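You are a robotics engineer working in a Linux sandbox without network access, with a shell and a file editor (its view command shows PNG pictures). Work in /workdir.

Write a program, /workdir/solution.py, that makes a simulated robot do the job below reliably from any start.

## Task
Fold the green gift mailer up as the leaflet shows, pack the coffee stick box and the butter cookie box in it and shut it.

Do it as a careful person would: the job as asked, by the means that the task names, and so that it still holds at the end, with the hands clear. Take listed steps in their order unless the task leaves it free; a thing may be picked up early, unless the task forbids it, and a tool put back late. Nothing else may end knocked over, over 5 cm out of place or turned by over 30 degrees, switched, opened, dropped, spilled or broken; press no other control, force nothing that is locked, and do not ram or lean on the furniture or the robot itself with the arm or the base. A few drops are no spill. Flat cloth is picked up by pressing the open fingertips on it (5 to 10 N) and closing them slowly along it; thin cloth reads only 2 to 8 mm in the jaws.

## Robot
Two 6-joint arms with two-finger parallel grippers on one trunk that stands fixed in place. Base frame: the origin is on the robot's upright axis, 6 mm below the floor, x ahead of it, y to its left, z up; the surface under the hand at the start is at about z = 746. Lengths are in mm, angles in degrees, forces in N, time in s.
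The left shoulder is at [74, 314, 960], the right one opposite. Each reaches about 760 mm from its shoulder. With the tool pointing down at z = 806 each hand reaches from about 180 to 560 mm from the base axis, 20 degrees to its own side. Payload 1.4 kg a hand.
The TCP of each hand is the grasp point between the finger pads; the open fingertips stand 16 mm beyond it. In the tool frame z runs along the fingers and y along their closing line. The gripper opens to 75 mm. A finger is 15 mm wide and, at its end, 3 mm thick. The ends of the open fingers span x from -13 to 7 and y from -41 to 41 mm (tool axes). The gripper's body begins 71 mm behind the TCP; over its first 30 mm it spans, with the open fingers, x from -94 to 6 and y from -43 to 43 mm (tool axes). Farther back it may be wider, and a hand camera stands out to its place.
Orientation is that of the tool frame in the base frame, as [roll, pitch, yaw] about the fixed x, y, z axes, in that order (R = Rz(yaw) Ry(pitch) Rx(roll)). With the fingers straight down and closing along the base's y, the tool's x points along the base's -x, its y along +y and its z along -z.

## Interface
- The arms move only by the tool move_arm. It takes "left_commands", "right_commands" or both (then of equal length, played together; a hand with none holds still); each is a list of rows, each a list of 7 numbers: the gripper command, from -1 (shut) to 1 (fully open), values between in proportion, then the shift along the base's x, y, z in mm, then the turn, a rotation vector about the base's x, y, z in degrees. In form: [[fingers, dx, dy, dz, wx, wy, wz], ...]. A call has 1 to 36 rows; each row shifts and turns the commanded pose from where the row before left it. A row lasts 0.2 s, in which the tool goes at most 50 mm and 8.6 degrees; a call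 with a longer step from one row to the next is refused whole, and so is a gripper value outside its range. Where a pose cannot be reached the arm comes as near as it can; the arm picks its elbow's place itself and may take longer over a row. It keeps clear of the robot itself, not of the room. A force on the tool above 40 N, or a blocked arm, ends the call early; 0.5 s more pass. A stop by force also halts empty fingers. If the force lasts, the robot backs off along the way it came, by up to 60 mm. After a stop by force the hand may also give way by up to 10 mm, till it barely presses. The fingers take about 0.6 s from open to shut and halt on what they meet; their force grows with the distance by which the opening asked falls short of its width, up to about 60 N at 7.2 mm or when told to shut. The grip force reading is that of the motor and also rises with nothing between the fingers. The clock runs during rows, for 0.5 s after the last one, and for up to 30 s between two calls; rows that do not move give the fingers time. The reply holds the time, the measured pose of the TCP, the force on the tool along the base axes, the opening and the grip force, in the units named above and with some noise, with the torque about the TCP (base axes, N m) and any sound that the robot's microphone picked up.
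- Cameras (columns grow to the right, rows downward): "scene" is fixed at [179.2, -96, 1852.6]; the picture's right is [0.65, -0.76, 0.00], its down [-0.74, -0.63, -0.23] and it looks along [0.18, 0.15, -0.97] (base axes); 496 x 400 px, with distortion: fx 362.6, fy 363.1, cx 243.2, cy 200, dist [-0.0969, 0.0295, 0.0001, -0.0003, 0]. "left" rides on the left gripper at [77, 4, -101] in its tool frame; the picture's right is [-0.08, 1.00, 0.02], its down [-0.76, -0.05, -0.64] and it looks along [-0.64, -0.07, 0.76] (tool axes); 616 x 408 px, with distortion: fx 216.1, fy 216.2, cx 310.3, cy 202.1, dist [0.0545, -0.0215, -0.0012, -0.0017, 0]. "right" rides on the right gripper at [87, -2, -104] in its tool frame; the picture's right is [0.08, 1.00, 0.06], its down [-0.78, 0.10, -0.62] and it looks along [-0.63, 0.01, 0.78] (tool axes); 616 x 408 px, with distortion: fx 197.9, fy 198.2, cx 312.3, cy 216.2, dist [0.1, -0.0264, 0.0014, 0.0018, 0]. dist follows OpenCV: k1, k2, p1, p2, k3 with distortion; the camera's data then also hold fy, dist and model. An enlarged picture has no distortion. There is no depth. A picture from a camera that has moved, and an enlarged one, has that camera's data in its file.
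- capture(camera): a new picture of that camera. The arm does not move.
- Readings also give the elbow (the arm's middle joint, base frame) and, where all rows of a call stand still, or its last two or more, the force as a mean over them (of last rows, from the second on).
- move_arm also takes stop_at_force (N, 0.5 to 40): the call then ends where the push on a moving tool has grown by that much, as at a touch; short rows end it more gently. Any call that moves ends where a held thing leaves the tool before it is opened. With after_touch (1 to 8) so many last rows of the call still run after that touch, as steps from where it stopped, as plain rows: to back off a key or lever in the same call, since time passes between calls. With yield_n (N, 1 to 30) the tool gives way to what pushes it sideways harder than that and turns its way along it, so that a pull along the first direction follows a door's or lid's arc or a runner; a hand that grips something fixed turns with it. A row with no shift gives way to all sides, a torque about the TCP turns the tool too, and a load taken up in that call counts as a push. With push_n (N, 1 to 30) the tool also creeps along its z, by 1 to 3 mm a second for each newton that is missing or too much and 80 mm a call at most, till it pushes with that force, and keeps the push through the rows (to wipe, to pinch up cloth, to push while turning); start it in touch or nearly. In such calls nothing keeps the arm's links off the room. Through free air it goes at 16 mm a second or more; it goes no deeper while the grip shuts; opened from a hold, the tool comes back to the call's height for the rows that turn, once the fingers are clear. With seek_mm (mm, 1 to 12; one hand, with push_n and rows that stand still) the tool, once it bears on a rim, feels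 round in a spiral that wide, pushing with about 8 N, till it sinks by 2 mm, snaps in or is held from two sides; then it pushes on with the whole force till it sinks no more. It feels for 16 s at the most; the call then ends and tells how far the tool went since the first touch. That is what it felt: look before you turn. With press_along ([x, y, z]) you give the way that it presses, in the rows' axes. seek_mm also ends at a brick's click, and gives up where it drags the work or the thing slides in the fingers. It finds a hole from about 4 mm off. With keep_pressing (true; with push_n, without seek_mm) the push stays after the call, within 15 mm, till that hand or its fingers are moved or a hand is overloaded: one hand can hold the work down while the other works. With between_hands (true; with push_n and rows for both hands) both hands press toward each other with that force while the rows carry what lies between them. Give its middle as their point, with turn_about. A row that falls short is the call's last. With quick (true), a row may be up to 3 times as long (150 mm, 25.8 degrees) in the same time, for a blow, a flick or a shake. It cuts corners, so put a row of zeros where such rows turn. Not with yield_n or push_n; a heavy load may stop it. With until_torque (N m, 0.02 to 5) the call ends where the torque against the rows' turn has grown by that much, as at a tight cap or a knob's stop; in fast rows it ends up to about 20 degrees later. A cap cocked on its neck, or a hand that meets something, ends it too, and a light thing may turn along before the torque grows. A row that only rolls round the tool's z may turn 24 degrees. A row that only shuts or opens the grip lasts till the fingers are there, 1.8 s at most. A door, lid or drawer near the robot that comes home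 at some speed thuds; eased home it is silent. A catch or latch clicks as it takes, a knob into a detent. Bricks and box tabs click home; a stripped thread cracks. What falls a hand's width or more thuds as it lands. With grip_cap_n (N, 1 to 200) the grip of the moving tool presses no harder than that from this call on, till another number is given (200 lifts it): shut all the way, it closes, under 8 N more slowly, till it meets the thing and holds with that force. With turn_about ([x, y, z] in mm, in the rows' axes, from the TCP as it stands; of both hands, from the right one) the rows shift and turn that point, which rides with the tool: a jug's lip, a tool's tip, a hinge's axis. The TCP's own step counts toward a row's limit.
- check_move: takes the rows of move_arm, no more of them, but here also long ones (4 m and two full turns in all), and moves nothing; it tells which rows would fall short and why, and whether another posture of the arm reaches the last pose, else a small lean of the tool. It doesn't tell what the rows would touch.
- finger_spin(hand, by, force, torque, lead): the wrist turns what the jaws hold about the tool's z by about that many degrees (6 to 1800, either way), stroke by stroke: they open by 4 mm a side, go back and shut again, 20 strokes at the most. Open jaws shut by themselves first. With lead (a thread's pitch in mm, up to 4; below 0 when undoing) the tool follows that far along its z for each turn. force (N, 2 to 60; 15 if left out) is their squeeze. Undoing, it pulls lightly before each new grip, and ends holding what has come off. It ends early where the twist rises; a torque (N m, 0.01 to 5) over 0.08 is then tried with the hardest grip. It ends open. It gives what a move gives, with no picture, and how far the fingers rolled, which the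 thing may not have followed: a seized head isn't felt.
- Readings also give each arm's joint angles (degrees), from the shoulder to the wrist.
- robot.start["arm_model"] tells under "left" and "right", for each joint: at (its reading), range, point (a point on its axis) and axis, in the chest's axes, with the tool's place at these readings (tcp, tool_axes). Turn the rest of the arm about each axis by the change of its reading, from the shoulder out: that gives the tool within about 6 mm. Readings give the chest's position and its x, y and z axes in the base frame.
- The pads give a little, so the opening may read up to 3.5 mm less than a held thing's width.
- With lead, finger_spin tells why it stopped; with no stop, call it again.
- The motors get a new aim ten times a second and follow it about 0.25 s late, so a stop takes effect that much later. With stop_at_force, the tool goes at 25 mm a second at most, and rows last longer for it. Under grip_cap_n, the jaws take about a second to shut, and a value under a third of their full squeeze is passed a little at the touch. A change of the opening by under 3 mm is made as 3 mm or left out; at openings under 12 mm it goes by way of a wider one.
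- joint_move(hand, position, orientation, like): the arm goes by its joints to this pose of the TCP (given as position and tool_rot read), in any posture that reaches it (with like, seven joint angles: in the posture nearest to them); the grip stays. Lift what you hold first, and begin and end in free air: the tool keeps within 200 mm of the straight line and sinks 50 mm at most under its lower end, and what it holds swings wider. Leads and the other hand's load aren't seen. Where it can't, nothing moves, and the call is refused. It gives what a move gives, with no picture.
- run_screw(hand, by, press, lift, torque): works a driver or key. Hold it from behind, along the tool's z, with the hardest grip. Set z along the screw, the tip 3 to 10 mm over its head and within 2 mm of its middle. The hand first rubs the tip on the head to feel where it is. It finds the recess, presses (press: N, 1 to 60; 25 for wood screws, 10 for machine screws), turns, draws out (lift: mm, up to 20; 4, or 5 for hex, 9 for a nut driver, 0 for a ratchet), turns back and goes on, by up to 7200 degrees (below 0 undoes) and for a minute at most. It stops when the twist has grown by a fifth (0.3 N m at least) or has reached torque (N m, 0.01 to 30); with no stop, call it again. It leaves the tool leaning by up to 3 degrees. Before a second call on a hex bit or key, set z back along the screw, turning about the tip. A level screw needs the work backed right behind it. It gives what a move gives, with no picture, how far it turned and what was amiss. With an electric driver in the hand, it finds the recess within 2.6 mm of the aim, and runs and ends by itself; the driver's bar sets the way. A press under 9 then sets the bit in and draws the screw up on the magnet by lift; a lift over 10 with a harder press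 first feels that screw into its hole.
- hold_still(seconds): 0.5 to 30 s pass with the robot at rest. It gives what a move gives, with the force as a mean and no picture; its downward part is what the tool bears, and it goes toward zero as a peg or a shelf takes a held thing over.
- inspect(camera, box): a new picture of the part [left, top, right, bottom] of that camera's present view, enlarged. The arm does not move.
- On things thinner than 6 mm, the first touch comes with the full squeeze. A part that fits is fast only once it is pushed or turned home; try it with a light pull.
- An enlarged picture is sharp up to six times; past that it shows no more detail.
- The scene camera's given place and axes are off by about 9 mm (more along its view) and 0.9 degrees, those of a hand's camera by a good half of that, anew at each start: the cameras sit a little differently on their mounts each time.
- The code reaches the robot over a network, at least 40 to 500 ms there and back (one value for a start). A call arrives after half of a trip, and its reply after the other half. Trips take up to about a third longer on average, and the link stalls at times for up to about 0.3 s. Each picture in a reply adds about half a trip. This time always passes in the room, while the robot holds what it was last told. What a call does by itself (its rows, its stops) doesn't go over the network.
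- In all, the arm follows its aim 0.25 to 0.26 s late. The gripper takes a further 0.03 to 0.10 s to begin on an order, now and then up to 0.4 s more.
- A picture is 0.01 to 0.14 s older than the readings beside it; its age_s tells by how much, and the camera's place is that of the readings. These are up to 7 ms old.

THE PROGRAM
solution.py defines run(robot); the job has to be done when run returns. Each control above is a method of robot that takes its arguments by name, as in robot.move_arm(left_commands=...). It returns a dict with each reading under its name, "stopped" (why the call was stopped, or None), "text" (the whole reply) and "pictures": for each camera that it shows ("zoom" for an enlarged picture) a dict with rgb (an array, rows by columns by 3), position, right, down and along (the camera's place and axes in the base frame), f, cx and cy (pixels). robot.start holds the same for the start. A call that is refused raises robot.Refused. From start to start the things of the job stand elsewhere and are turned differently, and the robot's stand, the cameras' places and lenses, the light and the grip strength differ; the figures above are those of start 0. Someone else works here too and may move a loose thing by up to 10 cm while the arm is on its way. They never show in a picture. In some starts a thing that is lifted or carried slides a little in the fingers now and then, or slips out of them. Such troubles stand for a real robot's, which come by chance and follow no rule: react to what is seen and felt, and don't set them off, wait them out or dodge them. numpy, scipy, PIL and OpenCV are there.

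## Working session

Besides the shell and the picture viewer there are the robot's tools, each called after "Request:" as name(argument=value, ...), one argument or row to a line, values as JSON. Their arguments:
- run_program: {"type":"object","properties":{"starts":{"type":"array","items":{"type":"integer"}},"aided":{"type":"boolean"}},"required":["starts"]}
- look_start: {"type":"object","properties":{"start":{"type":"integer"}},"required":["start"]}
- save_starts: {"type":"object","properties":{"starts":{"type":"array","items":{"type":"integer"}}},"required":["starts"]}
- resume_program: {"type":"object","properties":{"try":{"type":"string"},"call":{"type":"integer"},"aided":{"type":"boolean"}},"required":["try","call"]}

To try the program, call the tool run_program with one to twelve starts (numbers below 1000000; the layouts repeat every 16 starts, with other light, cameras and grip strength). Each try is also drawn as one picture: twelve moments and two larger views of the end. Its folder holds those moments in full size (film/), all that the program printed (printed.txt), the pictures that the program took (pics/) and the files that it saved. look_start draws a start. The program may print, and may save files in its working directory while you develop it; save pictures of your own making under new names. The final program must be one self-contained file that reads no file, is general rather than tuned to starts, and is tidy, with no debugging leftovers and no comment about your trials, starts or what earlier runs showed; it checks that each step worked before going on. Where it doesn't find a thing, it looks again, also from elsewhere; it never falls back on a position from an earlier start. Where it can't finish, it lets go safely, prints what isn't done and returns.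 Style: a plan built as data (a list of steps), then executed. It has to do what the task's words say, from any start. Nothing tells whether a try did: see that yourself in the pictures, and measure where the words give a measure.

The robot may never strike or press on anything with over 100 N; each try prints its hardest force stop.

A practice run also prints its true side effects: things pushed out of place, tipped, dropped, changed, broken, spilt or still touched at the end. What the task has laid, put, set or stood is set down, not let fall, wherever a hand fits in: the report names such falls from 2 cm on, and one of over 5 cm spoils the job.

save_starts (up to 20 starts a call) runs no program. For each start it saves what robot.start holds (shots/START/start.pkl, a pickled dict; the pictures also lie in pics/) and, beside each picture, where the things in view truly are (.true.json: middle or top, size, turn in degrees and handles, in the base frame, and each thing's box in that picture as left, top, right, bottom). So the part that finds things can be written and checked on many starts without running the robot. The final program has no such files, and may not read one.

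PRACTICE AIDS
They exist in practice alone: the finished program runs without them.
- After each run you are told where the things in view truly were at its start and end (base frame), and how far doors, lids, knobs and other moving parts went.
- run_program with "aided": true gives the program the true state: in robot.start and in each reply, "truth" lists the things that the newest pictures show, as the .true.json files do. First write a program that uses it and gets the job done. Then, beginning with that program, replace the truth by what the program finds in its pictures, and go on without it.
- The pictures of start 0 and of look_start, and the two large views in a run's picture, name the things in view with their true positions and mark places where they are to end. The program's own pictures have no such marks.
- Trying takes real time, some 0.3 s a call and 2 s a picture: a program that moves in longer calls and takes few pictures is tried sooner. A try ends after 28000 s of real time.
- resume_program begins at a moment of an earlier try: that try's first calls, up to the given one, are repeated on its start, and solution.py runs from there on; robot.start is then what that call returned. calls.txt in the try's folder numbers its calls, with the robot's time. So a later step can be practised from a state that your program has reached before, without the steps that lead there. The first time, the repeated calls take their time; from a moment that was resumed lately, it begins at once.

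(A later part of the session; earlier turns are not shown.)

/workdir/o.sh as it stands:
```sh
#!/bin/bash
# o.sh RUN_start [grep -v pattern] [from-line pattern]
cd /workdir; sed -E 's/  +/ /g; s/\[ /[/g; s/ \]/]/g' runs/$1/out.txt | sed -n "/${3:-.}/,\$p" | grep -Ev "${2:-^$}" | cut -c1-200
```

Request:
run_program(
  starts=[49,52,53,56,58,61,62,63,67,73,76],
  aided=true,
)

```text
start 49: the program ran to its end; ended at 1451 s after 911 calls; force stops 0; side effects: none; picture: runs/052_start49/film.png
truly, at the start (base frame, mm): green gift mailer middle [332.0, 165.0, 749.0], turned -98.0 degrees; coffee stick box middle [378.0, 493.0, 757.0], turned -121.0 degrees; green gift mailer inside top [336.0, 165.0, 750.0], turned -98.0 degrees; butter cookie box middle [423.0, -135.0, 757.0], turned 26.0 degrees; yellow station plug middle [569.0, -303.0, 752.0], turned 100.0 degrees; purple station plug middle [575.0, -337.0, 752.0], turned 100.0 degrees; red station plug middle [563.0, -269.0, 752.0], turned 100.0 degrees; green gift mailer left inner wall middle [357.0, 353.0, 749.0], turned to 0.0 degrees (shut 90.0, open 0.0); blue station plug middle [391.0, 685.0, 752.0], turned -80.0 degrees; green gift mailer left front ear middle [263.0, 284.0, 749.0], turned to -0.0 degrees (shut 90.0, open 0.0); green station plug middle [428.0, 642.0, 753.0], turned 142.0 degrees; green gift mailer left wall top middle [353.0, 319.0, 749.0], turned to 0.0 degrees (shut 90.0, open 0.0); green gift mailer left outer wall middle [348.0, 284.0, 749.0], turned to -0.0 degrees (shut 90.0, open 0.0); green gift mailer right inner wall middle [308.0, -22.0, 749.0], turned to 0.0 degrees (shut 90.0, open 0.0); green gift mailer right wall top middle [312.0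, 12.0, 749.0], turned to 0.0 degrees (shut 90.0, open 0.0); green gift mailer front wall middle [248.0, 177.0, 749.0], turned to 0.0 degrees (shut 90.0, open 0.0)
truly, at the end (base frame, mm): green gift mailer middle [389.0, 1.0, 749.0], turned -89.0 degrees; green station plug middle [428.0, 642.0, 753.0], turned 142.0 degrees; blue station plug middle [391.0, 685.0, 752.0], turned -80.0 degrees; purple station plug middle [575.0, -337.0, 752.0], turned 100.0 degrees; yellow station plug middle [569.0, -303.0, 752.0], turned 100.0 degrees; red station plug middle [563.0, -269.0, 752.0], turned 100.0 degrees; green gift mailer left wall top middle [388.0, 87.0, 812.0], turned to 82.4 degrees (shut 90.0, open 0.0); green gift mailer right wall top middle [391.0, -84.0, 812.0], turned to 80.7 degrees (shut 90.0, open 0.0); green gift mailer left outer wall middle [388.0, 90.0, 780.0], turned to 89.6 degrees (shut 90.0, open 0.0); green gift mailer right outer wall middle [391.0, -87.0, 780.0], turned to 89.6 degrees (shut 90.0, open 0.0)
truly, parts that move: green gift mailer left inner wall turns from 90 (shut) to 0 (open) degrees: 0 at the start, 0 to 110.1 on the way, 96.9 at the end; green gift mailer left front ear turns from 90 (shut) to 0 (open) degrees: -0 at the start, -72.5 to 156.5 on the way, 89.5 at the end; green gift mailer left wall top turns from 90 (shut) to 0 (open) degrees: 0 at the start, -0.1 to 98.2 on the way, 82.4 at the end; green gift mailer left outer wall turns from 90 (shut) to 0 (open) degrees: -0 at the start, -0 to 90.4 on the way, 89.6 at the end; green gift mailer right inner wall turns from 90 (shut) to 0 (open) degrees: 0 at the start, 0 to 109.2 on the way, 98.5 at the end; green gift mailer right wall top turns from 90 (shut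) to 0 (open) degrees: 0 at the start, -0.1 to 99 on the way, 80.7 at the end; green gift mailer front wall turns from 90 (shut) to 0 (open) degrees: 0 at the start, 0 to 159.4 on the way, 89.3 at the end; green gift mailer left back ear turns from 90 (shut) to 0 (open) degrees: 0 at the start, 0 to 158.8 on the way, 89.5 at the end

start 52: the program ran to its end; ended at 1151 s after 946 calls; force stops 0; side effects: none; picture: runs/052_start52/film.png
truly, at the start (base frame, mm): green gift mailer middle [328.0, 38.0, 740.0], turned -90.0 degrees; coffee stick box middle [492.0, 309.0, 748.0], turned 90.0 degrees; green gift mailer inside top [332.0, 38.0, 742.0], turned -90.0 degrees; butter cookie box middle [367.0, -337.0, 748.0], turned 21.0 degrees; green gift mailer right wall top middle [329.0, -117.0, 740.0], turned to 0.0 degrees (shut 90.0, open 0.0); green gift mailer right inner wall middle [329.0, -151.0, 740.0], turned to 0.0 degrees (shut 90.0, open 0.0); green gift mailer right outer wall middle [329.0, -82.0, 740.0], turned to -0.0 degrees (shut 90.0, open 0.0); green gift mailer right front ear middle [244.0, -71.0, 740.0], turned to -0.0 degrees (shut 90.0, open 0.0); green gift mailer right back ear middle [413.0, -70.0, 740.0], turned to 0.0 degrees (shut 90.0, open 0.0); green gift mailer front wall middle [243.0, 38.0, 740.0], turned to 0.0 degrees (shut 90.0, open 0.0); green gift mailer back wall middle [414.0, 38.0, 740.0], turned to -0.0 degrees (shut 90.0, open 0.0); green gift mailer right lid wing middle [498.0, -62.0, 740.0], turned to 0.0 degrees (shut 90.0, open 0.0); green gift mailer lid middle [498.0, 38.0, 740.0], turned to -0.0 degrees (shut 90.0, open 0.0); green station plug middle [553.0, 442.0, 745.0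], turned -99.0 degrees; blue station plug middle [586.0, 533.0, 744.0], turned -156.0 degrees; green gift mailer left front ear middle [244.0, 147.0, 740.0], turned to -0.0 degrees (shut 90.0, open 0.0)
truly, at the end (base frame, mm): green gift mailer middle [391.0, 2.0, 740.0], turned -89.0 degrees; yellow station plug middle [384.0, -510.0, 744.0], turned 80.0 degrees; purple station plug middle [378.0, -545.0, 744.0], turned 80.0 degrees; red station plug middle [390.0, -476.0, 744.0], turned 80.0 degrees; green station plug middle [553.0, 442.0, 745.0], turned -99.0 degrees; blue station plug middle [586.0, 533.0, 744.0], turned -156.0 degrees; green gift mailer left wall top middle [389.0, 87.0, 804.0], turned to 80.9 degrees (shut 90.0, open 0.0)
truly, parts that move: green gift mailer right wall top turns from 90 (shut) to 0 (open) degrees: 0 at the start, -0.1 to 99.5 on the way, 81.8 at the end; green gift mailer right inner wall turns from 90 (shut) to 0 (open) degrees: 0 at the start, 0 to 110.3 on the way, 97.5 at the end; green gift mailer right outer wall turns from 90 (shut) to 0 (open) degrees: -0 at the start, -0 to 90.4 on the way, 89.6 at the end; green gift mailer right front ear turns from 90 (shut) to 0 (open) degrees: -0 at the start, -72.1 to 157.3 on the way, 89.6 at the end; green gift mailer right back ear turns from 90 (shut) to 0 (open) degrees: 0 at the start, 0 to 156.5 on the way, 89.5 at the end; green gift mailer front wall turns from 90 (shut) to 0 (open) degrees: 0 at the start, 0 to 159.3 on the way, 89.3 at the end; green gift mailer back wall turns from 90 (shut) to 0 (open) degrees: -0 at the start, -0 to 91.2 on the way, 91.1 at the end; green gift mailer right lid wing turns from 90 (shut) to 0 (open) degrees: 0 at the start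, 0 to 168.4 on the way, 94.6 at the end

start 53: the program ran to its end; ended at 625 s after 416 calls; force stops 0; side effects: none; picture: runs/052_start53/film.png
truly, at the start (base frame, mm): green gift mailer middle [351.0, 111.0, 746.0], turned -69.0 degrees; coffee stick box middle [424.0, 396.0, 754.0], turned 29.0 degrees; green gift mailer inside top [355.0, 113.0, 748.0], turned -69.0 degrees; butter cookie box middle [546.0, -198.0, 754.0], turned 129.0 degrees; green station plug middle [421.0, 545.0, 751.0], turned -82.0 degrees; blue station plug middle [409.0, 595.0, 750.0], turned -107.0 degrees; green gift mailer left inner wall middle [282.0, 288.0, 746.0], turned to 0.0 degrees (shut 90.0, open 0.0); green gift mailer left wall top middle [295.0, 256.0, 746.0], turned to 0.0 degrees (shut 90.0, open 0.0); red station plug middle [622.0, -346.0, 750.0], turned 103.0 degrees; yellow station plug middle [631.0, -380.0, 750.0], turned 103.0 degrees; purple station plug middle [639.0, -414.0, 750.0], turned 103.0 degrees; green gift mailer left outer wall middle [307.0, 223.0, 746.0], turned to -0.0 degrees (shut 90.0, open 0.0); green gift mailer right inner wall middle [420.0, -65.0, 746.0], turned to 0.0 degrees (shut 90.0, open 0.0); green gift mailer left back ear middle [390.0, 243.0, 746.0], turned to 0.0 degrees (shut 90.0, open 0.0); green gift mailer left front ear middle [233.0, 182.0, 746.0], turned to -0.0 degrees (shut 90.0, open 0.0); green gift mailer right front ear middle [312.0, -20.0, 746.0], turned to -0.0 degrees (shut 90.0, open 0.0)
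truly, at the end (base frame, mm): green gift mailer middle [423.0, 7.0, 746.0], turned -86.0 degrees; coffee stick box middle [424.0, 396.0, 754.0], turned 29.0 degrees; green gift mailer inside top [427.0, 8.0, 748.0], turned -86.0 degrees; butter cookie box middle [546.0, -198.0, 754.0], turned 129.0 degrees; green station plug middle [421.0, 545.0, 751.0], turned -82.0 degrees; blue station plug middle [409.0, 595.0, 750.0], turned -107.0 degrees; green station lead middle [630.0, 555.0, 747.0]; blue station lead middle [598.0, 663.0, 747.0]; green gift mailer left inner wall middle [409.0, 196.0, 746.0], turned to 0.1 degrees (shut 90.0, open 0.0); green gift mailer left wall top middle [412.0, 162.0, 746.0], turned to -0.1 degrees (shut 90.0, open 0.0); green gift mailer right inner wall middle [437.0, -181.0, 746.0], turned to 0.1 degrees (shut 90.0, open 0.0); green gift mailer left outer wall middle [414.0, 127.0, 746.0], turned to 0.0 degrees (shut 90.0, open 0.0); green gift mailer left front ear middle [349.0, 106.0, 777.0], turned to -39.1 degrees (shut 90.0, open 0.0); green gift mailer left back ear middle [499.0, 121.0, 753.0], turned to 17.3 degrees (shut 90.0, open 0.0); green gift mailer right wall top middle [435.0, -147.0, 746.0], turned to -0.1 degrees (shut 90.0, open 0.0); yellow station plug middle [631.0, -380.0, 750.0], turned 103.0 degrees
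truly, parts that move: green gift mailer left inner wall turns from 90 (shut) to 0 (open) degrees: 0 at the start, 0 to 0.1 on the way, 0.1 at the end; green gift mailer left wall top turns from 90 (shut) to 0 (open) degrees: 0 at the start, -0.1 to 0 on the way, -0.1 at the end; green gift mailer left outer wall turns from 90 (shut) to 0 (open) degrees: -0 at the start, -0 to -0 on the way, 0 at the end; green gift mailer right inner wall turns from 90 (shut) to 0 (open) degrees: 0 at the start, 0 to 0.1 on the way, 0.1 at the end; green gift mailer left back ear turns from 90 (shut) to 0 (open) degrees: 0 at the start, 0 to 47.5 on the way, 17.3 at the end; green gift mailer left front ear turns from 90 (shut) to 0 (open) degrees: -0 at the start, -72.2 to -0 on the way, -39.1 at the end; green gift mailer right front ear turns from 90 (shut) to 0 (open) degrees: -0 at the start, -72.2 to -0 on the way, -39.1 at the end; green gift mailer left lid wing turns from 90 (shut) to 0 (open) degrees: 0 at the start, 0 to 0.1 on the way, 0.1 at the end

start 56: the program ran to its end; ended at 936 s after 672 calls; force stops 0; side effects: gift mailer right back ear is still touched; picture: runs/052_start56/film.png
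truly, at the start (base frame, mm): green gift mailer middle [474.0, 123.0, 734.0], turned -90.0 degrees; coffee stick box middle [491.0, 416.0, 742.0], turned -50.0 degrees; green gift mailer inside top [478.0, 123.0, 735.0], turned -90.0 degrees; butter cookie box middle [354.0, -275.0, 742.0], turned 48.0 degrees; green gift mailer right front ear middle [391.0, 14.0, 734.0], turned to -0.0 degrees (shut 90.0, open 0.0); green gift mailer right inner wall middle [475.0, -66.0, 734.0], turned to 0.0 degrees (shut 90.0, open 0.0); green gift mailer right wall top middle [475.0, -32.0, 734.0], turned to 0.0 degrees (shut 90.0, open 0.0); green gift mailer right outer wall middle [475.0, 3.0, 734.0], turned to -0.0 degrees (shut 90.0, open 0.0); green gift mailer front wall middle [389.0, 123.0, 734.0], turned to 0.0 degrees (shut 90.0, open 0.0); green gift mailer right back ear middle [559.0, 15.0, 734.0], turned to 0.0 degrees (shut 90.0, open 0.0); green gift mailer back wall middle [560.0, 124.0, 734.0], turned to -0.0 degrees (shut 90.0, open 0.0); green gift mailer left front ear middle [390.0, 231.0, 734.0], turned to -0.0 degrees (shut 90.0, open 0.0); green gift mailer right lid wing middle [645.0, 24.0, 734.0], turned to 0.0 degrees (shut 90.0, open 0.0); green gift mailer left outer wall middle [474.0, 243.0, 734.0], turned to -0.0 degrees (shut 90.0, open 0.0); green gift mailer left inner wall middle [474.0, 312.0, 734.0], turned to 0.0 degrees (shut 90.0, open 0.0); green gift mailer left wall top middle [474.0, 278.0, 734.0], turned to 0.0 degrees (shut 90.0, open 0.0)
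truly, at the end (base frame, mm): green gift mailer middle [386.0, 14.0, 736.0], turned -89.0 degrees; coffee stick box middle [391.0, 391.0, 742.0], turned 30.0 degrees; green gift mailer inside top [390.0, 14.0, 738.0], turned -89.0 degrees; butter cookie box middle [391.0, -333.0, 742.0], turned 0.0 degrees; green gift mailer right back ear middle [420.0, -79.0, 765.0], turned to 70.4 degrees (shut 90.0, open 0.0); green gift mailer right outer wall middle [389.0, -106.0, 734.0], turned to 1.5 degrees (shut 90.0, open 0.0); green gift mailer right front ear middle [358.0, -72.0, 764.0], turned to 91.6 degrees (shut 90.0, open 0.0); green gift mailer right wall top middle [390.0, -141.0, 734.0], turned to 1.1 degrees (shut 90.0, open 0.0); green gift mailer right lid wing middle [447.0, -88.0, 849.0], turned to -1.1 degrees (shut 90.0, open 0.0); green gift mailer right inner wall middle [391.0, -175.0, 735.0], turned to 1.2 degrees (shut 90.0, open 0.0); green gift mailer back wall middle [441.0, 15.0, 768.0], turned to 88.6 degrees (shut 90.0, open 0.0); green gift mailer left inner wall middle [381.0, 193.0, 762.0], turned to 3.6 degrees (shut 90.0, open 0.0); green gift mailer front wall middle [332.0, 12.0, 768.0], turned to 90.3 degrees (shut 90.0, open 0.0); green gift mailer lid middle [444.0, 13.0, 852.0], turned to -1.2 degrees (shut 90.0, open 0.0); green gift mailer left lid wing middle [441.0, 113.0, 855.0], turned to 0.8 degrees (shut 90.0, open 0.0); green gift mailer left wall top middle [382.0, 168.0, 739.0], turned to 40.7 degrees (shut 90.0, open 0.0)
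truly, parts that move: green gift mailer right front ear turns from 90 (shut) to 0 (open) degrees: -0 at the start, -70.2 to 157.7 on the way, 91.6 at the end; green gift mailer right inner wall turns from 90 (shut) to 0 (open) degrees: 0 at the start, 0 to 1.7 on the way, 1.2 at the end; green gift mailer right wall top turns from 90 (shut) to 0 (open) degrees: 0 at the start, -0.1 to 2.1 on the way, 1.1 at the end; green gift mailer right outer wall turns from 90 (shut) to 0 (open) degrees: -0 at the start, -0.2 to 7.9 on the way, 1.5 at the end; green gift mailer front wall turns from 90 (shut) to 0 (open) degrees: 0 at the start, 0 to 158.7 on the way, 90.3 at the end; green gift mailer right back ear turns from 90 (shut) to 0 (open) degrees: 0 at the start, 0 to 155.4 on the way, 70.4 at the end; green gift mailer back wall turns from 90 (shut) to 0 (open) degrees: -0 at the start, -0 to 92.6 on the way, 88.6 at the end; green gift mailer left front ear turns from 90 (shut) to 0 (open) degrees: -0 at the start, -70.2 to 157.1 on the way, 89.1 at the end

start 58: the program ran to its end; ended at 591 s after 436 calls; force stops 0; side effects: none; picture: runs/052_start58/film.png
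truly, at the start (base frame, mm): green gift mailer middle [347.0, -35.0, 750.0], turned -77.0 degrees; coffee stick box middle [418.0, 221.0, 758.0], turned 95.0 degrees; green gift mailer inside top [351.0, -34.0, 751.0], turned -77.0 degrees; butter cookie box middle [390.0, -391.0, 758.0], turned 34.0 degrees; green gift mailer right wall top middle [382.0, -186.0, 750.0], turned to 0.0 degrees (shut 90.0, open 0.0); green gift mailer right inner wall middle [389.0, -219.0, 750.0], turned to 0.0 degrees (shut 90.0, open 0.0); green gift mailer right outer wall middle [374.0, -152.0, 750.0], turned to -0.0 degrees (shut 90.0, open 0.0); green gift mailer right front ear middle [289.0, -159.0, 750.0], turned to -0.0 degrees (shut 90.0, open 0.0); green gift mailer left front ear middle [241.0, 53.0, 750.0], turned to -0.0 degrees (shut 90.0, open 0.0); green gift mailer left outer wall middle [321.0, 82.0, 750.0], turned to -0.0 degrees (shut 90.0, open 0.0); green gift mailer right back ear middle [453.0, -122.0, 750.0], turned to 0.0 degrees (shut 90.0, open 0.0); green gift mailer left wall top middle [313.0, 116.0, 750.0], turned to 0.0 degrees (shut 90.0, open 0.0); green gift mailer front wall middle [264.0, -54.0, 750.0], turned to 0.0 degrees (shut 90.0, open 0.0); green gift mailer left inner wall middle [306.0, 150.0, 750.0], turned to 0.0 degrees (shut 90.0, open 0.0); green gift mailer left back ear middle [405.0, 90.0, 750.0], turned to 0.0 degrees (shut 90.0, open 0.0); green gift mailer back wall middle [431.0, -16.0, 750.0], turned to -0.0 degrees (shut 90.0, open 0.0)
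truly, at the end (base frame, mm): green gift mailer middle [388.0, -3.0, 750.0], turned -89.0 degrees; coffee stick box middle [378.0, 346.0, 758.0], turned 179.0 degrees; green gift mailer inside top [392.0, -3.0, 751.0], turned -89.0 degrees; butter cookie box middle [390.0, -391.0, 758.0], turned 34.0 degrees; green station plug middle [513.0, 373.0, 753.0], turned 94.0 degrees; blue station plug middle [573.0, 472.0, 753.0], turned -152.0 degrees; red station plug middle [476.0, -535.0, 753.0], turned 87.0 degrees; yellow station plug middle [475.0, -570.0, 753.0], turned 87.0 degrees; purple station plug middle [473.0, -605.0, 753.0], turned 87.0 degrees; green gift mailer left inner wall middle [385.0, 186.0, 750.0], turned to 0.1 degrees (shut 90.0, open 0.0); green station lead middle [722.0, 366.0, 751.0]; blue station lead middle [727.0, 368.0, 753.0]; green gift mailer right inner wall middle [391.0, -192.0, 750.0], turned to 0.1 degrees (shut 90.0, open 0.0); green gift mailer left wall top middle [385.0, 152.0, 750.0], turned to -0.1 degrees (shut 90.0, open 0.0); green gift mailer right wall top middle [391.0, -158.0, 750.0], turned to -0.1 degrees (shut 90.0, open 0.0); green gift mailer right front ear middle [322.0, -113.0, 777.0], turned to -7.0 degrees (shut 90.0, open 0.0)
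truly, parts that move: green gift mailer right wall top turns from 90 (shut) to 0 (open) degrees: 0 at the start, -0.1 to 0 on the way, -0.1 at the end; green gift mailer right inner wall turns from 90 (shut) to 0 (open) degrees: 0 at the start, 0 to 0.1 on the way, 0.1 at the end; green gift mailer right outer wall turns from 90 (shut) to 0 (open) degrees: -0 at the start, -0 to 0.1 on the way, 0 at the end; green gift mailer right front ear turns from 90 (shut) to 0 (open) degrees: -0 at the start, -24.4 to -0 on the way, -7 at the end; green gift mailer left front ear turns from 90 (shut) to 0 (open) degrees: -0 at the start, -24.4 to -0 on the way, -7 at the end; green gift mailer left outer wall turns from 90 (shut) to 0 (open) degrees: -0 at the start, -0 to 0.1 on the way, 0 at the end; green gift mailer right back ear turns from 90 (shut) to 0 (open) degrees: 0 at the start, 0 to 46.5 on the way, 16.1 at the end; green gift mailer left wall top turns from 90 (shut) to 0 (open) degrees: 0 at the start, -0.1 to 0 on the way, -0.1 at the end

start 61: the program ran to its end; ended at 1092 s after 909 calls; force stops 0; side effects: none; picture: runs/052_start61/film.png
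truly, at the start (base frame, mm): green gift mailer middle [454.0, 33.0, 734.0], turned -111.0 degrees; coffee stick box middle [515.0, 337.0, 742.0], turned -44.0 degrees; green gift mailer inside top [457.0, 32.0, 735.0], turned -111.0 degrees; butter cookie box middle [521.0, -323.0, 742.0], turned -14.0 degrees; red station plug middle [605.0, -475.0, 738.0], turned 89.0 degrees; yellow station plug middle [604.0, -510.0, 738.0], turned 89.0 degrees; green gift mailer right inner wall middle [387.0, -144.0, 734.0], turned to 0.0 degrees (shut 90.0, open 0.0); green gift mailer left front ear middle [414.0, 165.0, 734.0], turned to -0.0 degrees (shut 90.0, open 0.0); purple station plug middle [603.0, -545.0, 738.0], turned 89.0 degrees
truly, at the end (base frame, mm): green gift mailer middle [415.0, 3.0, 734.0], turned -90.0 degrees; red station plug middle [605.0, -475.0, 738.0], turned 89.0 degrees; yellow station plug middle [604.0, -510.0, 738.0], turned 89.0 degrees; purple station plug middle [603.0, -545.0, 738.0], turned 89.0 degrees
truly, parts that move: green gift mailer right inner wall turns from 90 (shut) to 0 (open) degrees: 0 at the start, 0 to 109.7 on the way, 98.2 at the end; green gift mailer left front ear turns from 90 (shut) to 0 (open) degrees: -0 at the start, -70.4 to 156.7 on the way, 89.5 at the end; green gift mailer left inner wall turns from 90 (shut) to 0 (open) degrees: 0 at the start, 0 to 103.2 on the way, 98.6 at the end; green gift mailer left wall top turns from 90 (shut) to 0 (open) degrees: 0 at the start, -0.1 to 99.4 on the way, 80.7 at the end; green gift mailer left outer wall turns from 90 (shut) to 0 (open) degrees: -0 at the start, -0 to 90.4 on the way, 89.6 at the end; green gift mailer left back ear turns from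 90 (shut) to 0 (open) degrees: 0 at the start, 0 to 159.5 on the way, 89.5 at the end; green gift mailer front wall turns from 90 (shut) to 0 (open) degrees: 0 at the start, 0 to 158.8 on the way, 89.3 at the end; green gift mailer left lid wing turns from 90 (shut) to 0 (open) degrees: 0 at the start, -2.2 to 167 on the way, 93.4 at the end

start 62: the program ran to its end; ended at 1503 s after 870 calls; force stops 0; side effects: none; picture: runs/052_start62/film.png
truly, at the start (base frame, mm): green gift mailer middle [403.0, 41.0, 750.0], turned -70.0 degrees; coffee stick box middle [471.0, 357.0, 758.0], turned -102.0 degrees; green gift mailer inside top [407.0, 42.0, 752.0], turned -70.0 degrees; butter cookie box middle [540.0, -222.0, 758.0], turned -85.0 degrees; green gift mailer left wall top middle [349.0, 186.0, 750.0], turned to 0.0 degrees (shut 90.0, open 0.0); green gift mailer left outer wall middle [361.0, 153.0, 750.0], turned to -0.0 degrees (shut 90.0, open 0.0); green gift mailer left inner wall middle [337.0, 218.0, 750.0], turned to 0.0 degrees (shut 90.0, open 0.0); green gift mailer left back ear middle [444.0, 172.0, 750.0], turned to 0.0 degrees (shut 90.0, open 0.0); green gift mailer left front ear middle [286.0, 113.0, 750.0], turned to -0.0 degrees (shut 90.0, open 0.0); green gift mailer back wall middle [483.0, 70.0, 750.0], turned to -0.0 degrees (shut 90.0, open 0.0); green gift mailer left lid wing middle [527.0, 194.0, 750.0], turned to 0.0 degrees (shut 90.0, open 0.0); green gift mailer front wall middle [323.0, 11.0, 750.0], turned to 0.0 degrees (shut 90.0, open 0.0); green gift mailer lid middle [562.0, 100.0, 750.0], turned to -0.0 degrees (shut 90.0, open 0.0); green gift mailer right outer wall middle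 [445.0, -72.0, 750.0], turned to -0.0 degrees (shut 90.0, open 0.0); green gift mailer right back ear middle [520.0, -32.0, 750.0], turned to 0.0 degrees (shut 90.0, open 0.0); green gift mailer right front ear middle [362.0, -91.0, 750.0], turned to -0.0 degrees (shut 90.0, open 0.0)
truly, at the end (base frame, mm): green gift mailer middle [391.0, 1.0, 750.0], turned -91.0 degrees; green station plug middle [504.0, 525.0, 755.0], turned -85.0 degrees; blue station plug middle [507.0, 571.0, 754.0], turned -125.0 degrees; yellow station plug middle [579.0, -439.0, 754.0], turned 94.0 degrees; purple station plug middle [581.0, -474.0, 754.0], turned 94.0 degrees; red station plug middle [576.0, -405.0, 754.0], turned 94.0 degrees; green gift mailer left wall top middle [392.0, 86.0, 814.0], turned to 81.9 degrees (shut 90.0, open 0.0)
truly, parts that move: green gift mailer left wall top turns from 90 (shut) to 0 (open) degrees: 0 at the start, -0.1 to 98.3 on the way, 81.9 at the end; green gift mailer left outer wall turns from 90 (shut) to 0 (open) degrees: -0 at the start, -0.9 to 90.5 on the way, 89.6 at the end; green gift mailer left inner wall turns from 90 (shut) to 0 (open) degrees: 0 at the start, 0 to 109.3 on the way, 97.4 at the end; green gift mailer left back ear turns from 90 (shut) to 0 (open) degrees: 0 at the start, 0 to 153.7 on the way, 89.5 at the end; green gift mailer left front ear turns from 90 (shut) to 0 (open) degrees: -0 at the start, -68.5 to 158.2 on the way, 89.5 at the end; green gift mailer back wall turns from 90 (shut) to 0 (open) degrees: -0 at the start, -0 to 91.2 on the way, 91.1 at the end; green gift mailer left lid wing turns from 90 (shut) to 0 (open) degrees: 0 at the start, -1.5 to 168.8 on the way, 97.2 at the end;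 green gift mailer front wall turns from 90 (shut) to 0 (open) degrees: 0 at the start, 0 to 158.1 on the way, 89.3 at the end

start 63: the program ran to its end; ended at 1052 s after 874 calls; force stops 0; side effects: none; picture: runs/052_start63/film.png
truly, at the start (base frame, mm): green gift mailer middle [372.0, 36.0, 750.0], turned -97.0 degrees; coffee stick box middle [484.0, 309.0, 758.0], turned -63.0 degrees; green gift mailer inside top [376.0, 35.0, 752.0], turned -97.0 degrees; butter cookie box middle [377.0, -385.0, 758.0], turned -45.0 degrees; green gift mailer right inner wall middle [349.0, -152.0, 750.0], turned to 0.0 degrees (shut 90.0, open 0.0); green gift mailer right wall top middle [353.0, -118.0, 750.0], turned to 0.0 degrees (shut 90.0, open 0.0); green gift mailer right outer wall middle [357.0, -83.0, 750.0], turned to -0.0 degrees (shut 90.0, open 0.0); green gift mailer right front ear middle [275.0, -62.0, 750.0], turned to -0.0 degrees (shut 90.0, open 0.0); green gift mailer right back ear middle [442.0, -83.0, 750.0], turned to 0.0 degrees (shut 90.0, open 0.0); green gift mailer front wall middle [287.0, 46.0, 750.0], turned to 0.0 degrees (shut 90.0, open 0.0); green gift mailer back wall middle [457.0, 25.0, 750.0], turned to -0.0 degrees (shut 90.0, open 0.0); green gift mailer right lid wing middle [528.0, -84.0, 750.0], turned to 0.0 degrees (shut 90.0, open 0.0); green gift mailer lid middle [540.0, 15.0, 750.0], turned to -0.0 degrees (shut 90.0, open 0.0); green gift mailer left front ear middle [302.0, 154.0, 750.0], turned to -0.0 degrees (shut 90.0, open 0.0); green gift mailer left outer wall middle [386.0, 155.0, 750.0], turned to -0.0 degrees (shut 90.0, open 0.0); green gift mailer left inner wall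 middle [395.0, 223.0, 750.0], turned to 0.0 degrees (shut 90.0, open 0.0)
truly, at the end (base frame, mm): green gift mailer middle [390.0, 2.0, 750.0], turned -89.0 degrees; red station plug middle [383.0, -509.0, 754.0], turned 80.0 degrees; yellow station plug middle [377.0, -543.0, 754.0], turned 80.0 degrees; purple station plug middle [370.0, -578.0, 754.0], turned 80.0 degrees; green station plug middle [542.0, 410.0, 755.0], turned -99.0 degrees; blue station plug middle [608.0, 444.0, 755.0], turned -134.0 degrees; green gift mailer left wall top middle [389.0, 87.0, 814.0], turned to 83.3 degrees (shut 90.0, open 0.0); green gift mailer left outer wall middle [389.0, 90.0, 782.0], turned to 89.6 degrees (shut 90.0, open 0.0); green gift mailer right wall top middle [391.0, -83.0, 813.0], turned to 91.7 degrees (shut 90.0, open 0.0)
truly, parts that move: green gift mailer right inner wall turns from 90 (shut) to 0 (open) degrees: 0 at the start, 0 to 100.9 on the way, 87.6 at the end; green gift mailer right wall top turns from 90 (shut) to 0 (open) degrees: 0 at the start, -0.1 to 99.2 on the way, 91.7 at the end; green gift mailer right outer wall turns from 90 (shut) to 0 (open) degrees: -0 at the start, -0.2 to 90.4 on the way, 89.6 at the end; green gift mailer right front ear turns from 90 (shut) to 0 (open) degrees: -0 at the start, -72 to 157.9 on the way, 89.5 at the end; green gift mailer right back ear turns from 90 (shut) to 0 (open) degrees: 0 at the start, 0 to 157.2 on the way, 89.5 at the end; green gift mailer front wall turns from 90 (shut) to 0 (open) degrees: 0 at the start, 0 to 159.3 on the way, 89.3 at the end; green gift mailer back wall turns from 90 (shut) to 0 (open) degrees: -0 at the start, -0 to 91.2 on the way, 91.1 at the end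; green gift mailer right lid wing turns from 90 (shut) to 0 (open) degrees: 0 at the start, -0.7 to 168 on the way, 94.5 at the end

start 67: the program ran to its end; ended at 1384 s after 903 calls; force stops 0; side effects: none; picture: runs/052_start67/film.png
truly, at the start (base frame, mm): green gift mailer middle [380.0, 197.0, 740.0], turned -83.0 degrees; coffee stick box middle [462.0, 466.0, 748.0], turned -170.0 degrees; green gift mailer inside top [384.0, 197.0, 741.0], turned -83.0 degrees; butter cookie box middle [526.0, -121.0, 748.0], turned 44.0 degrees; green gift mailer left inner wall middle [358.0, 384.0, 740.0], turned to 0.0 degrees (shut 90.0, open 0.0); blue station plug middle [489.0, 665.0, 744.0], turned -83.0 degrees; green gift mailer left wall top middle [362.0, 350.0, 740.0], turned to 0.0 degrees (shut 90.0, open 0.0); yellow station plug middle [611.0, -332.0, 744.0], turned 97.0 degrees; green station plug middle [522.0, 623.0, 744.0], turned 148.0 degrees; red station plug middle [607.0, -297.0, 744.0], turned 97.0 degrees; purple station plug middle [615.0, -367.0, 744.0], turned 97.0 degrees; green gift mailer left front ear middle [284.0, 295.0, 740.0], turned to -0.0 degrees (shut 90.0, open 0.0); green gift mailer left outer wall middle [366.0, 316.0, 740.0], turned to -0.0 degrees (shut 90.0, open 0.0); green gift mailer left back ear middle [451.0, 314.0, 740.0], turned to 0.0 degrees (shut 90.0, open 0.0); green gift mailer right inner wall middle [402.0, 9.0, 740.0], turned to 0.0 degrees (shut 90.0, open 0.0)
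truly, at the end (base frame, mm): green gift mailer middle [390.0, 4.0, 740.0], turned -90.0 degrees; blue station plug middle [489.0, 665.0, 744.0], turned -83.0 degrees; green station plug middle [522.0, 623.0, 744.0], turned 148.0 degrees; purple station plug middle [615.0, -367.0, 744.0], turned 97.0 degrees; green gift mailer left wall top middle [390.0, 89.0, 803.0], turned to 81.5 degrees (shut 90.0, open 0.0); yellow station plug middle [611.0, -332.0, 744.0], turned 97.0 degrees; green gift mailer left outer wall middle [390.0, 92.0, 772.0], turned to 89.6 degrees (shut 90.0, open 0.0); red station plug middle [607.0, -297.0, 744.0], turned 97.0 degrees; green gift mailer left inner wall middle [390.0, 85.0, 773.0], turned to 97.8 degrees (shut 90.0, open 0.0); green gift mailer left lid wing middle [391.0, 78.0, 778.0], turned to 95.5 degrees (shut 90.0, open 0.0); green gift mailer right wall top middle [390.0, -82.0, 803.0], turned to 80.8 degrees (shut 90.0, open 0.0)
truly, parts that move: green gift mailer left inner wall turns from 90 (shut) to 0 (open) degrees: 0 at the start, 0 to 110.4 on the way, 97.8 at the end; green gift mailer left wall top turns from 90 (shut) to 0 (open) degrees: 0 at the start, -0.1 to 98.6 on the way, 81.5 at the end; green gift mailer left front ear turns from 90 (shut) to 0 (open) degrees: -0 at the start, -66.9 to 156.3 on the way, 89.5 at the end; green gift mailer left outer wall turns from 90 (shut) to 0 (open) degrees: -0 at the start, -0.1 to 90.4 on the way, 89.6 at the end; green gift mailer left back ear turns from 90 (shut) to 0 (open) degrees: 0 at the start, 0 to 154.5 on the way, 89.5 at the end; green gift mailer right inner wall turns from 90 (shut) to 0 (open) degrees: 0 at the start, 0 to 110.2 on the way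, 98.5 at the end; green gift mailer left lid wing turns from 90 (shut) to 0 (open) degrees: 0 at the start, -3.1 to 167.2 on the way, 95.5 at the end; green gift mailer back wall turns from 90 (shut) to 0 (open) degrees: -0 at the start, -0 to 91.2 on the way, 91.1 at the end

start 73: the program ran to its end; ended at 1269 s after 879 calls; force stops 0; side effects: none; picture: runs/052_start73/film.png
truly, at the start (base frame, mm): green gift mailer middle [396.0, -95.0, 751.0], turned -136.0 degrees; coffee stick box middle [444.0, 148.0, 759.0], turned -47.0 degrees; green gift mailer inside top [399.0, -97.0, 753.0], turned -136.0 degrees; butter cookie box middle [293.0, -418.0, 759.0], turned 104.0 degrees; green gift mailer right wall top middle [285.0, -202.0, 751.0], turned to 0.0 degrees (shut 90.0, open 0.0); green gift mailer right inner wall middle [260.0, -226.0, 751.0], turned to 0.0 degrees (shut 90.0, open 0.0); green gift mailer right outer wall middle [310.0, -178.0, 751.0], turned to -0.0 degrees (shut 90.0, open 0.0); green gift mailer right back ear middle [377.0, -231.0, 751.0], turned to 0.0 degrees (shut 90.0, open 0.0); green gift mailer front wall middle [337.0, -33.0, 751.0], turned to 0.0 degrees (shut 90.0, open 0.0); green gift mailer right front ear middle [260.0, -110.0, 751.0], turned to -0.0 degrees (shut 90.0, open 0.0); green gift mailer right lid wing middle [442.0, -286.0, 751.0], turned to 0.0 degrees (shut 90.0, open 0.0); green gift mailer left front ear middle [416.0, 41.0, 751.0], turned to -0.0 degrees (shut 90.0, open 0.0); green gift mailer back wall middle [456.0, -156.0, 751.0], turned to -0.0 degrees (shut 90.0, open 0.0); green gift mailer lid middle [514.0, -216.0, 751.0], turned to -0.0 degrees (shut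 90.0, open 0.0); green gift mailer left outer wall middle [483.0, -11.0, 751.0], turned to -0.0 degrees (shut 90.0, open 0.0); green gift mailer left wall top middle [508.0, 13.0, 751.0], turned to 0.0 degrees (shut 90.0, open 0.0)
truly, at the end (base frame, mm): green gift mailer middle [394.0, -10.0, 751.0], turned -90.0 degrees; red station plug middle [379.0, -618.0, 755.0], turned 78.0 degrees; yellow station plug middle [372.0, -652.0, 755.0], turned 78.0 degrees; purple station plug middle [364.0, -687.0, 755.0], turned 78.0 degrees; green station plug middle [568.0, 295.0, 756.0], turned 78.0 degrees; blue station plug middle [582.0, 311.0, 755.0], turned -110.0 degrees; green gift mailer left wall top middle [394.0, 75.0, 815.0], turned to 83.5 degrees (shut 90.0, open 0.0); green gift mailer left outer wall middle [394.0, 79.0, 783.0], turned to 89.6 degrees (shut 90.0, open 0.0); green gift mailer right wall top middle [395.0, -95.0, 815.0], turned to 82.9 degrees (shut 90.0, open 0.0); green gift mailer left inner wall middle [394.0, 72.0, 784.0], turned to 95.8 degrees (shut 90.0, open 0.0); green gift mailer left lid wing middle [394.0, 65.0, 791.0], turned to 95.5 degrees (shut 90.0, open 0.0)
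truly, parts that move: green gift mailer right wall top turns from 90 (shut) to 0 (open) degrees: 0 at the start, -0.1 to 99.1 on the way, 82.9 at the end; green gift mailer right inner wall turns from 90 (shut) to 0 (open) degrees: 0 at the start, 0 to 111.1 on the way, 96.4 at the end; green gift mailer right outer wall turns from 90 (shut) to 0 (open) degrees: -0 at the start, -0.1 to 90.4 on the way, 89.6 at the end; green gift mailer right back ear turns from 90 (shut) to 0 (open) degrees: 0 at the start, 0 to 156.6 on the way, 89.5 at the end; green gift mailer front wall turns from 90 (shut) to 0 (open) degrees: 0 at the start, 0 to 158.3 on the way, 89.2 at the end; green gift mailer right front ear turns from 90 (shut) to 0 (open) degrees: -0 at the start, -68.9 to 158.1 on the way, 89.6 at the end; green gift mailer right lid wing turns from 90 (shut) to 0 (open) degrees: 0 at the start, 0 to 167.1 on the way, 94.9 at the end; green gift mailer left front ear turns from 90 (shut) to 0 (open) degrees: -0 at the start, -68.9 to 157 on the way, 89.5 at the end

start 76: the program ran to its end; ended at 1446 s after 959 calls; force stops 0; side effects: none; picture: runs/052_start76/film.png
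truly, at the start (base frame, mm): green gift mailer middle [348.0, 222.0, 751.0], turned -63.0 degrees; coffee stick box middle [382.0, 553.0, 759.0], turned 104.0 degrees; green gift mailer inside top [351.0, 224.0, 753.0], turned -63.0 degrees; butter cookie box middle [454.0, -106.0, 759.0], turned 8.0 degrees; green gift mailer left inner wall middle [262.0, 391.0, 751.0], turned to 0.0 degrees (shut 90.0, open 0.0); green gift mailer left wall top middle [278.0, 360.0, 751.0], turned to 0.0 degrees (shut 90.0, open 0.0); green gift mailer left outer wall middle [293.0, 329.0, 751.0], turned to -0.0 degrees (shut 90.0, open 0.0); green gift mailer left front ear middle [223.0, 281.0, 751.0], turned to -0.0 degrees (shut 90.0, open 0.0); green gift mailer left back ear middle [374.0, 357.0, 751.0], turned to 0.0 degrees (shut 90.0, open 0.0); yellow station plug middle [590.0, -294.0, 755.0], turned 101.0 degrees; purple station plug middle [597.0, -329.0, 755.0], turned 101.0 degrees; red station plug middle [584.0, -260.0, 755.0], turned 101.0 degrees; green station plug middle [421.0, 687.0, 755.0], turned 64.0 degrees; green gift mailer left lid wing middle [454.0, 388.0, 751.0], turned to 0.0 degrees (shut 90.0, open 0.0); blue station plug middle [429.0, 742.0, 755.0], turned -132.0 degrees; green gift mailer front wall middle [272.0, 184.0, 751.0], turned to 0.0 degrees (shut 90.0, open 0.0)
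truly, at the end (base frame, mm): green gift mailer middle [392.0, -2.0, 751.0], turned -90.0 degrees; green station plug middle [421.0, 687.0, 755.0], turned 64.0 degrees; blue station plug middle [429.0, 742.0, 755.0], turned -132.0 degrees; green gift mailer left wall top middle [392.0, 83.0, 815.0], turned to 81.5 degrees (shut 90.0, open 0.0); green gift mailer left outer wall middle [392.0, 87.0, 783.0], turned to 89.6 degrees (shut 90.0, open 0.0); green gift mailer left inner wall middle [392.0, 80.0, 784.0], turned to 97.8 degrees (shut 90.0, open 0.0)
truly, parts that move: green gift mailer left inner wall turns from 90 (shut) to 0 (open) degrees: 0 at the start, 0 to 109.5 on the way, 97.8 at the end; green gift mailer left wall top turns from 90 (shut) to 0 (open) degrees: 0 at the start, -0.1 to 99.2 on the way, 81.5 at the end; green gift mailer left outer wall turns from 90 (shut) to 0 (open) degrees: -0 at the start, -0.2 to 90.4 on the way, 89.6 at the end; green gift mailer left front ear turns from 90 (shut) to 0 (open) degrees: -0 at the start, -73.8 to 157.2 on the way, 89.5 at the end; green gift mailer left back ear turns from 90 (shut) to 0 (open) degrees: 0 at the start, 0 to 153.8 on the way, 89.5 at the end; green gift mailer left lid wing turns from 90 (shut) to 0 (open) degrees: 0 at the start, -2.7 to 169.5 on the way, 96.7 at the end; green gift mailer front wall turns from 90 (shut) to 0 (open) degrees: 0 at the start, 0 to 159.8 on the way, 89.3 at the end; green gift mailer lid turns from 90 (shut) to 0 (open) degrees: -0 at the start, -2.6 to 91.4 on the way, 91.4 at the end
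```

```bash
cd /workdir && cat > s.sh <<'E'
#!/bin/bash
# s.sh RUN : retries, troubles, ending
cd /workdir; for r in runs/$1_start*; do echo -n "${r##*start}: "; grep 'STEP' $r/out.txt | sed -E 's/.*STEP ([0-9]+) (.*) try ([0-9]+).*/\1|\2|\3/' | awk -F'|' '{n[$1]=$2; t[$1]=$3} END{for(k in n) if(t[k]>1 && !(n[k]~/front ear/ && t[k]==2)) printf "%s x%d; ", n[k], t[k]}' | sed -E 's/(lift the edge of|the |raise and | before.robot)//g'; echo; grep -E 'TROUBLE|Error|Not done|STOPPED' $r/out.txt | cut -c1-150 | sed 's/^/    /'; grep -B3 'take the hands' $r/out.txt | grep LOOK | tail -1 | sed -E 's/  +/ /g; s/^/    /'; done
E
chmod +x s.sh; ./s.sh 052
```

```text
49: slide blank before robot x2;  front wall x2; 
    [909] LOOK 0.75 moved [0. 0. 0.1] err [1.9 0.3 0. 0. ] lid 96/nan tuck 102/nan
52:  front wall x2; lock left side wall x2; lock right side wall x2; 
    [584] TROUBLE the left hand is off its path
    [705] TROUBLE the tabs of the right side wall did not click
    [944] LOOK 0.63 moved [1.8 0.7 0.3] err [3. 0.8 0. 0.1] lid 88/nan tuck 84/nan
53: slide blank before robot x2;  front wall x2; fold front wall up x4; 
    [368] TROUBLE the right hand is off its path
    [416] Not done: fold the front wall up; fold the left front ear in; fold the
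56: slide blank before robot x2;  front wall x2; lock left side wall x3; 
    [615] TROUBLE the left hand is off its path
    [630] TROUBLE the mailer cannot be made out
    [663] TROUBLE the left hand is off its path
    [672] STOPPED
58: slide blank before robot x2;  front wall x2; fold front wall up x4; 
    [436] Not done: fold the front wall up; fold the left front ear in; fold the
61: slide blank before robot x2; lock left side wall x2; 
    [597] TROUBLE the left hand is off its path
    [907] LOOK 0.74 moved [0.5 1.3 0. ] err [ 1.5 0.9 0. -0.1] lid 87/nan tuck 86/nan
62: slide blank before robot x2; 
    [868] LOOK 0.74 moved [0.5 0.3 0. ] err [ 1.1 0.4 0. -0. ] lid 96/nan tuck 80/nan
63:  front wall x2; 
    [872] LOOK 0.77 moved [ 0. -0.3 0.1] err [0.9 0. 0. 0.1] lid 87/nan tuck 87/nan Rtop 82/92! Rinner 98/88!
67: slide blank before robot x2;  front wall x2; 
    [901] LOOK 0.76 moved [-0.3 -0.6 0.1] err [ 0.5 -0.3 0. 0. ] lid 96/nan tuck 84/nan
73: slide blank before robot x2;  front wall x2; 
    [877] LOOK 0.8 moved [ 0.4 0.7 -0.2] err [ 2.3 0.8 0. -0. ] lid 96/nan tuck 79/nan
76: slide blank before robot x2;  front wall x2; fold front wall up x2; straighten blank x2; 
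    [324] TROUBLE the right hand is off its path
    [957] LOOK 0.76 moved [ 0.6 0.8 -0.1] err [2. 0.9 0. 0.2] lid 86/nan tuck 86/nan
```

```bash
cd /workdir && for s in 53 58; do echo == $s; ./o.sh 052_start$s 'xxxx' 'edge of the front wall try 2' | head -34 | cut -c1-150; done; echo == 76;  ./o.sh 052_start76 'xxxx' 'fold the front wall up' | head -8 | cut -c1-150
```

```text
== 53
[249] STEP 13 lift the edge of the front wall try 2 time 380.3 real 370
[258] PRY 62.6 2 (17, 22, 5) 3.59 -3.71
[265] LOOK 0.86 moved [3.8 -0.6 0.3] err [0.2 -0.2 0. -0.1] front 17/14
[266] STEP 14 fold the front wall up try 1 time 406.0 real 395
[277] fol [-109. -28. 3.] [-4.4 1.2 -0.2] 0.5 0.0
[278] fol [-103.3 -28. 16.7] [-6.7 0.4 -5.2] 1.32 0.0
[279] fol [-103.3 -28. 16.7] [-6.4 0.4 -4.8] 2.1 0.0
[280] fol [-103.3 -28. 16.7] [-6.1 0.2 -4.5] 2.82 0.0
[281] fol [-94.5 -28. 28.7] [-8.1 -0.5 -5.2] 4.14 0.0
[282] fol [-94.5 -28. 28.7] [-7.1 -0.4 -4.1] 4.94 0.0
[283] fol [-83.2 -28. 38.3] [-7.8 -1.1 -1.8] 5.91 0.0
[284] fol [-70.4 -28. 44.7] [5.3 0.3 4.4] 6.55 0.0
[285] fol [-59.4 -28. 47.3] [20.1 1.7 4.9] 6.65 0.0
[286] fol [-48.1 -28. 47.3] [14.4 1.6 3.1] 5.32 0.0
[287] fol [-37.2 -28. 44.5] [11. 1.9 1.8] 4.27 0.0
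[288] fol [-27.1 -28. 39.3] [8.1 2.4 1.5] 3.29 0.0
[289] fol [-18.6 -28. 31.9] [-3.7 2.7 -0.9] 2.73 0.0
[290] fol [-12.1 -28. 22.7] [-16.6 2.6 -1.] 3.89 0.0
[291] fol [-12.1 -28. 22.7] [-15.8 2.2 -1.6] 5.82 0.0
[292] fol [-12.1 -28. 22.7] [-15.5 1.3 -1.5] 7.5 0.0
[293] fol [-8. -28. 12.2] [-21.2 1.3 5.3] 9.79 0.0
[294] fol [-8. -28. 12.2] [-21.5 1.4 4.6] 11.0 0.0
[295] fol [-8. -28. 12.2] [-21.3 1.2 4.7] 11.0 0.0
[298] PEEK over moved [-0.2 0.2 0. 0.] tilt 0 front=143 Lfe=-18 Rfe=-18
[310] LOOK 0.88 moved [-0.4 -0.5 -0.] err [-0.2 -0.5 0. -0.1] front 82/85 Lfe -5/-6 Rfe -4/-6
[311] STEP 14 fold the front wall up try 2 time 471.4 real 482
[322] fol [-62.2 -28. 46.9] [-1.9 -1.4 -1.8] 0.5 0.0
[323] fol [-52.2 -28. 47.6] [3.7 0.5 1.5] 1.69 0.0
[324] fol [-42.2 -28. 46.1] [5.8 -1.3 0.6] 2.3 0.0
[325] fol [-32.7 -28. 42.6] [3.4 -4.1 -2.6] 2.53 0.0
[326] fol [-24.2 -28. 37.2] [1.4 -3. -4.4] 2.69 0.0
[327] fol [-17.1 -28. 30.1] [-3.7 -4.1 -5.8] 2.65 0.0
[328] fol [-11.6 -28. 21.6] [-4.9 -6.2 -6.3] 3.0 0.0
[329] fol [-11.6 -28. 21.6] [-1.7 -3.6 -5.8] 3.0 0.0
== 58
[263] STEP 13 lift the edge of the front wall try 2 time 361.9 real 363
[273] PRY 62.6 3 (22, 26, 5) -1.91 -4.11
[280] LOOK 0.85 moved [2.5 0.1 0.4] err [-0.5 -0.1 0. -0.1] front 19/16
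[281] STEP 14 fold the front wall up try 1 time 387.3 real 390
[289] fol [-108.3 -28. 5.4] [-5.5 -0.9 -1.7] 0.5 0.0
[290] fol [-102.2 -28. 18.6] [-8.4 -1.4 -5.8] 1.55 0.0
[291] fol [-102.2 -28. 18.6] [-7.7 -1.4 -5.3] 2.47 0.0
[292] fol [-102.2 -28. 18.6] [-7.3 -1.4 -5.2] 3.32 0.0
[293] fol [-93.1 -28. 30.1] [-10.3 -1.5 -5.9] 4.77 0.0
[294] fol [-81.6 -28. 39.2] [-10.5 -0.3 -4.9] 5.91 0.0
[295] fol [-69.3 -28. 45.1] [-9.8 -0.2 -0.6] 6.55 0.0
[296] fol [-58.4 -28. 47.4] [23.7 1.6 6.3] 7.18 0.0
[297] fol [-47.3 -28. 47.1] [21.2 2.2 6.] 5.62 0.0
[298] fol [-47.3 -28. 47.1] [15.3 2.5 1.7] 3.27 0.0
[299] fol [-36.5 -28. 44.3] [8.2 2.2 2.4] 2.19 0.0
[300] fol [-26.7 -28. 39.] [6.5 2.1 3.1] 2.09 0.0
[301] fol [-18.4 -28. 31.6] [2.7 2.4 1.5] 2.73 0.0
[302] fol [-12. -28. 22.5] [-11.3 3.8 0.8] 3.36 0.0
[303] fol [-12. -28. 22.5] [-10.7 2.9 0.7] 5.23 0.0
[304] fol [-12. -28. 22.5] [-10.7 2.7 0.7] 6.94 0.0
[305] fol [-8. -28. 12.2] [-13.6 3. 7.9] 9.28 0.0
[306] fol [-8. -28. 12.2] [-12.9 2.3 6.6] 11.0 0.0
[307] fol [-8. -28. 12.2] [-13.3 2.5 6.1] 11.0 0.0
[310] PEEK over moved [3.8 1.7 0. -0.1] tilt 0 front=145 Lfe=-24 Rfe=-24
[322] LOOK 0.89 moved [4. 1.5 -0.2] err [0.2 -0.1 0. -0.2] front 83/86 Lfe -8/-10 Rfe -9/-10
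[323] STEP 14 fold the front wall up try 2 time 442.1 real 470
[335] fol [-61.4 -28. 47.] [-2.4 -1.6 -2.9] 0.5 0.0
[336] fol [-51.4 -28. 47.6] [5.7 0.8 1.5] 1.73 0.0
[337] fol [-41.6 -28. 46.] [7.3 -1.8 -0.2] 2.17 0.0
[338] fol [-32.3 -28. 42.4] [4.2 -2. -3.1] 2.23 0.0
[339] fol [-23.9 -28. 36.9] [1.2 -3.7 -4.7] 2.29 0.0
[340] fol [-16.9 -28. 29.9] [-2.8 -3.9 -5.7] 2.25 0.0
[341] fol [-11.5 -28. 21.5] [-5. -5.3 -8.9] 3.0 0.0
[342] fol [-11.5 -28. 21.5] [-1.2 -2.7 -7.9] 3.0 0.0
== 76
[307] STEP 14 fold the front wall up try 1 time 467.4 real 475
[317] fol [-106.8 -28. 9.5] [-6.4 0.7 -0.] 0.5 0.0
[318] fol [-100. -28. 22.] [-9.7 0.3 -4.7] 1.42 0.0
[319] fol [-100. -28. 22.] [-9.1 0.6 -4.5] 2.29 0.0
[320] fol [-100. -28. 22.] [-8.7 0.6 -4.1] 3.11 0.0
[321] fol [-90.5 -28. 32.6] [-11.6 0.2 -4.8] 4.52 0.0
[322] fol [-78.9 -28. 40.8] [-15.4 0.2 -4.3] 5.91 0.0
[323] fol [-67.2 -28. 45.7] [-1.4 1.7 5.2] 6.55 0.0
```

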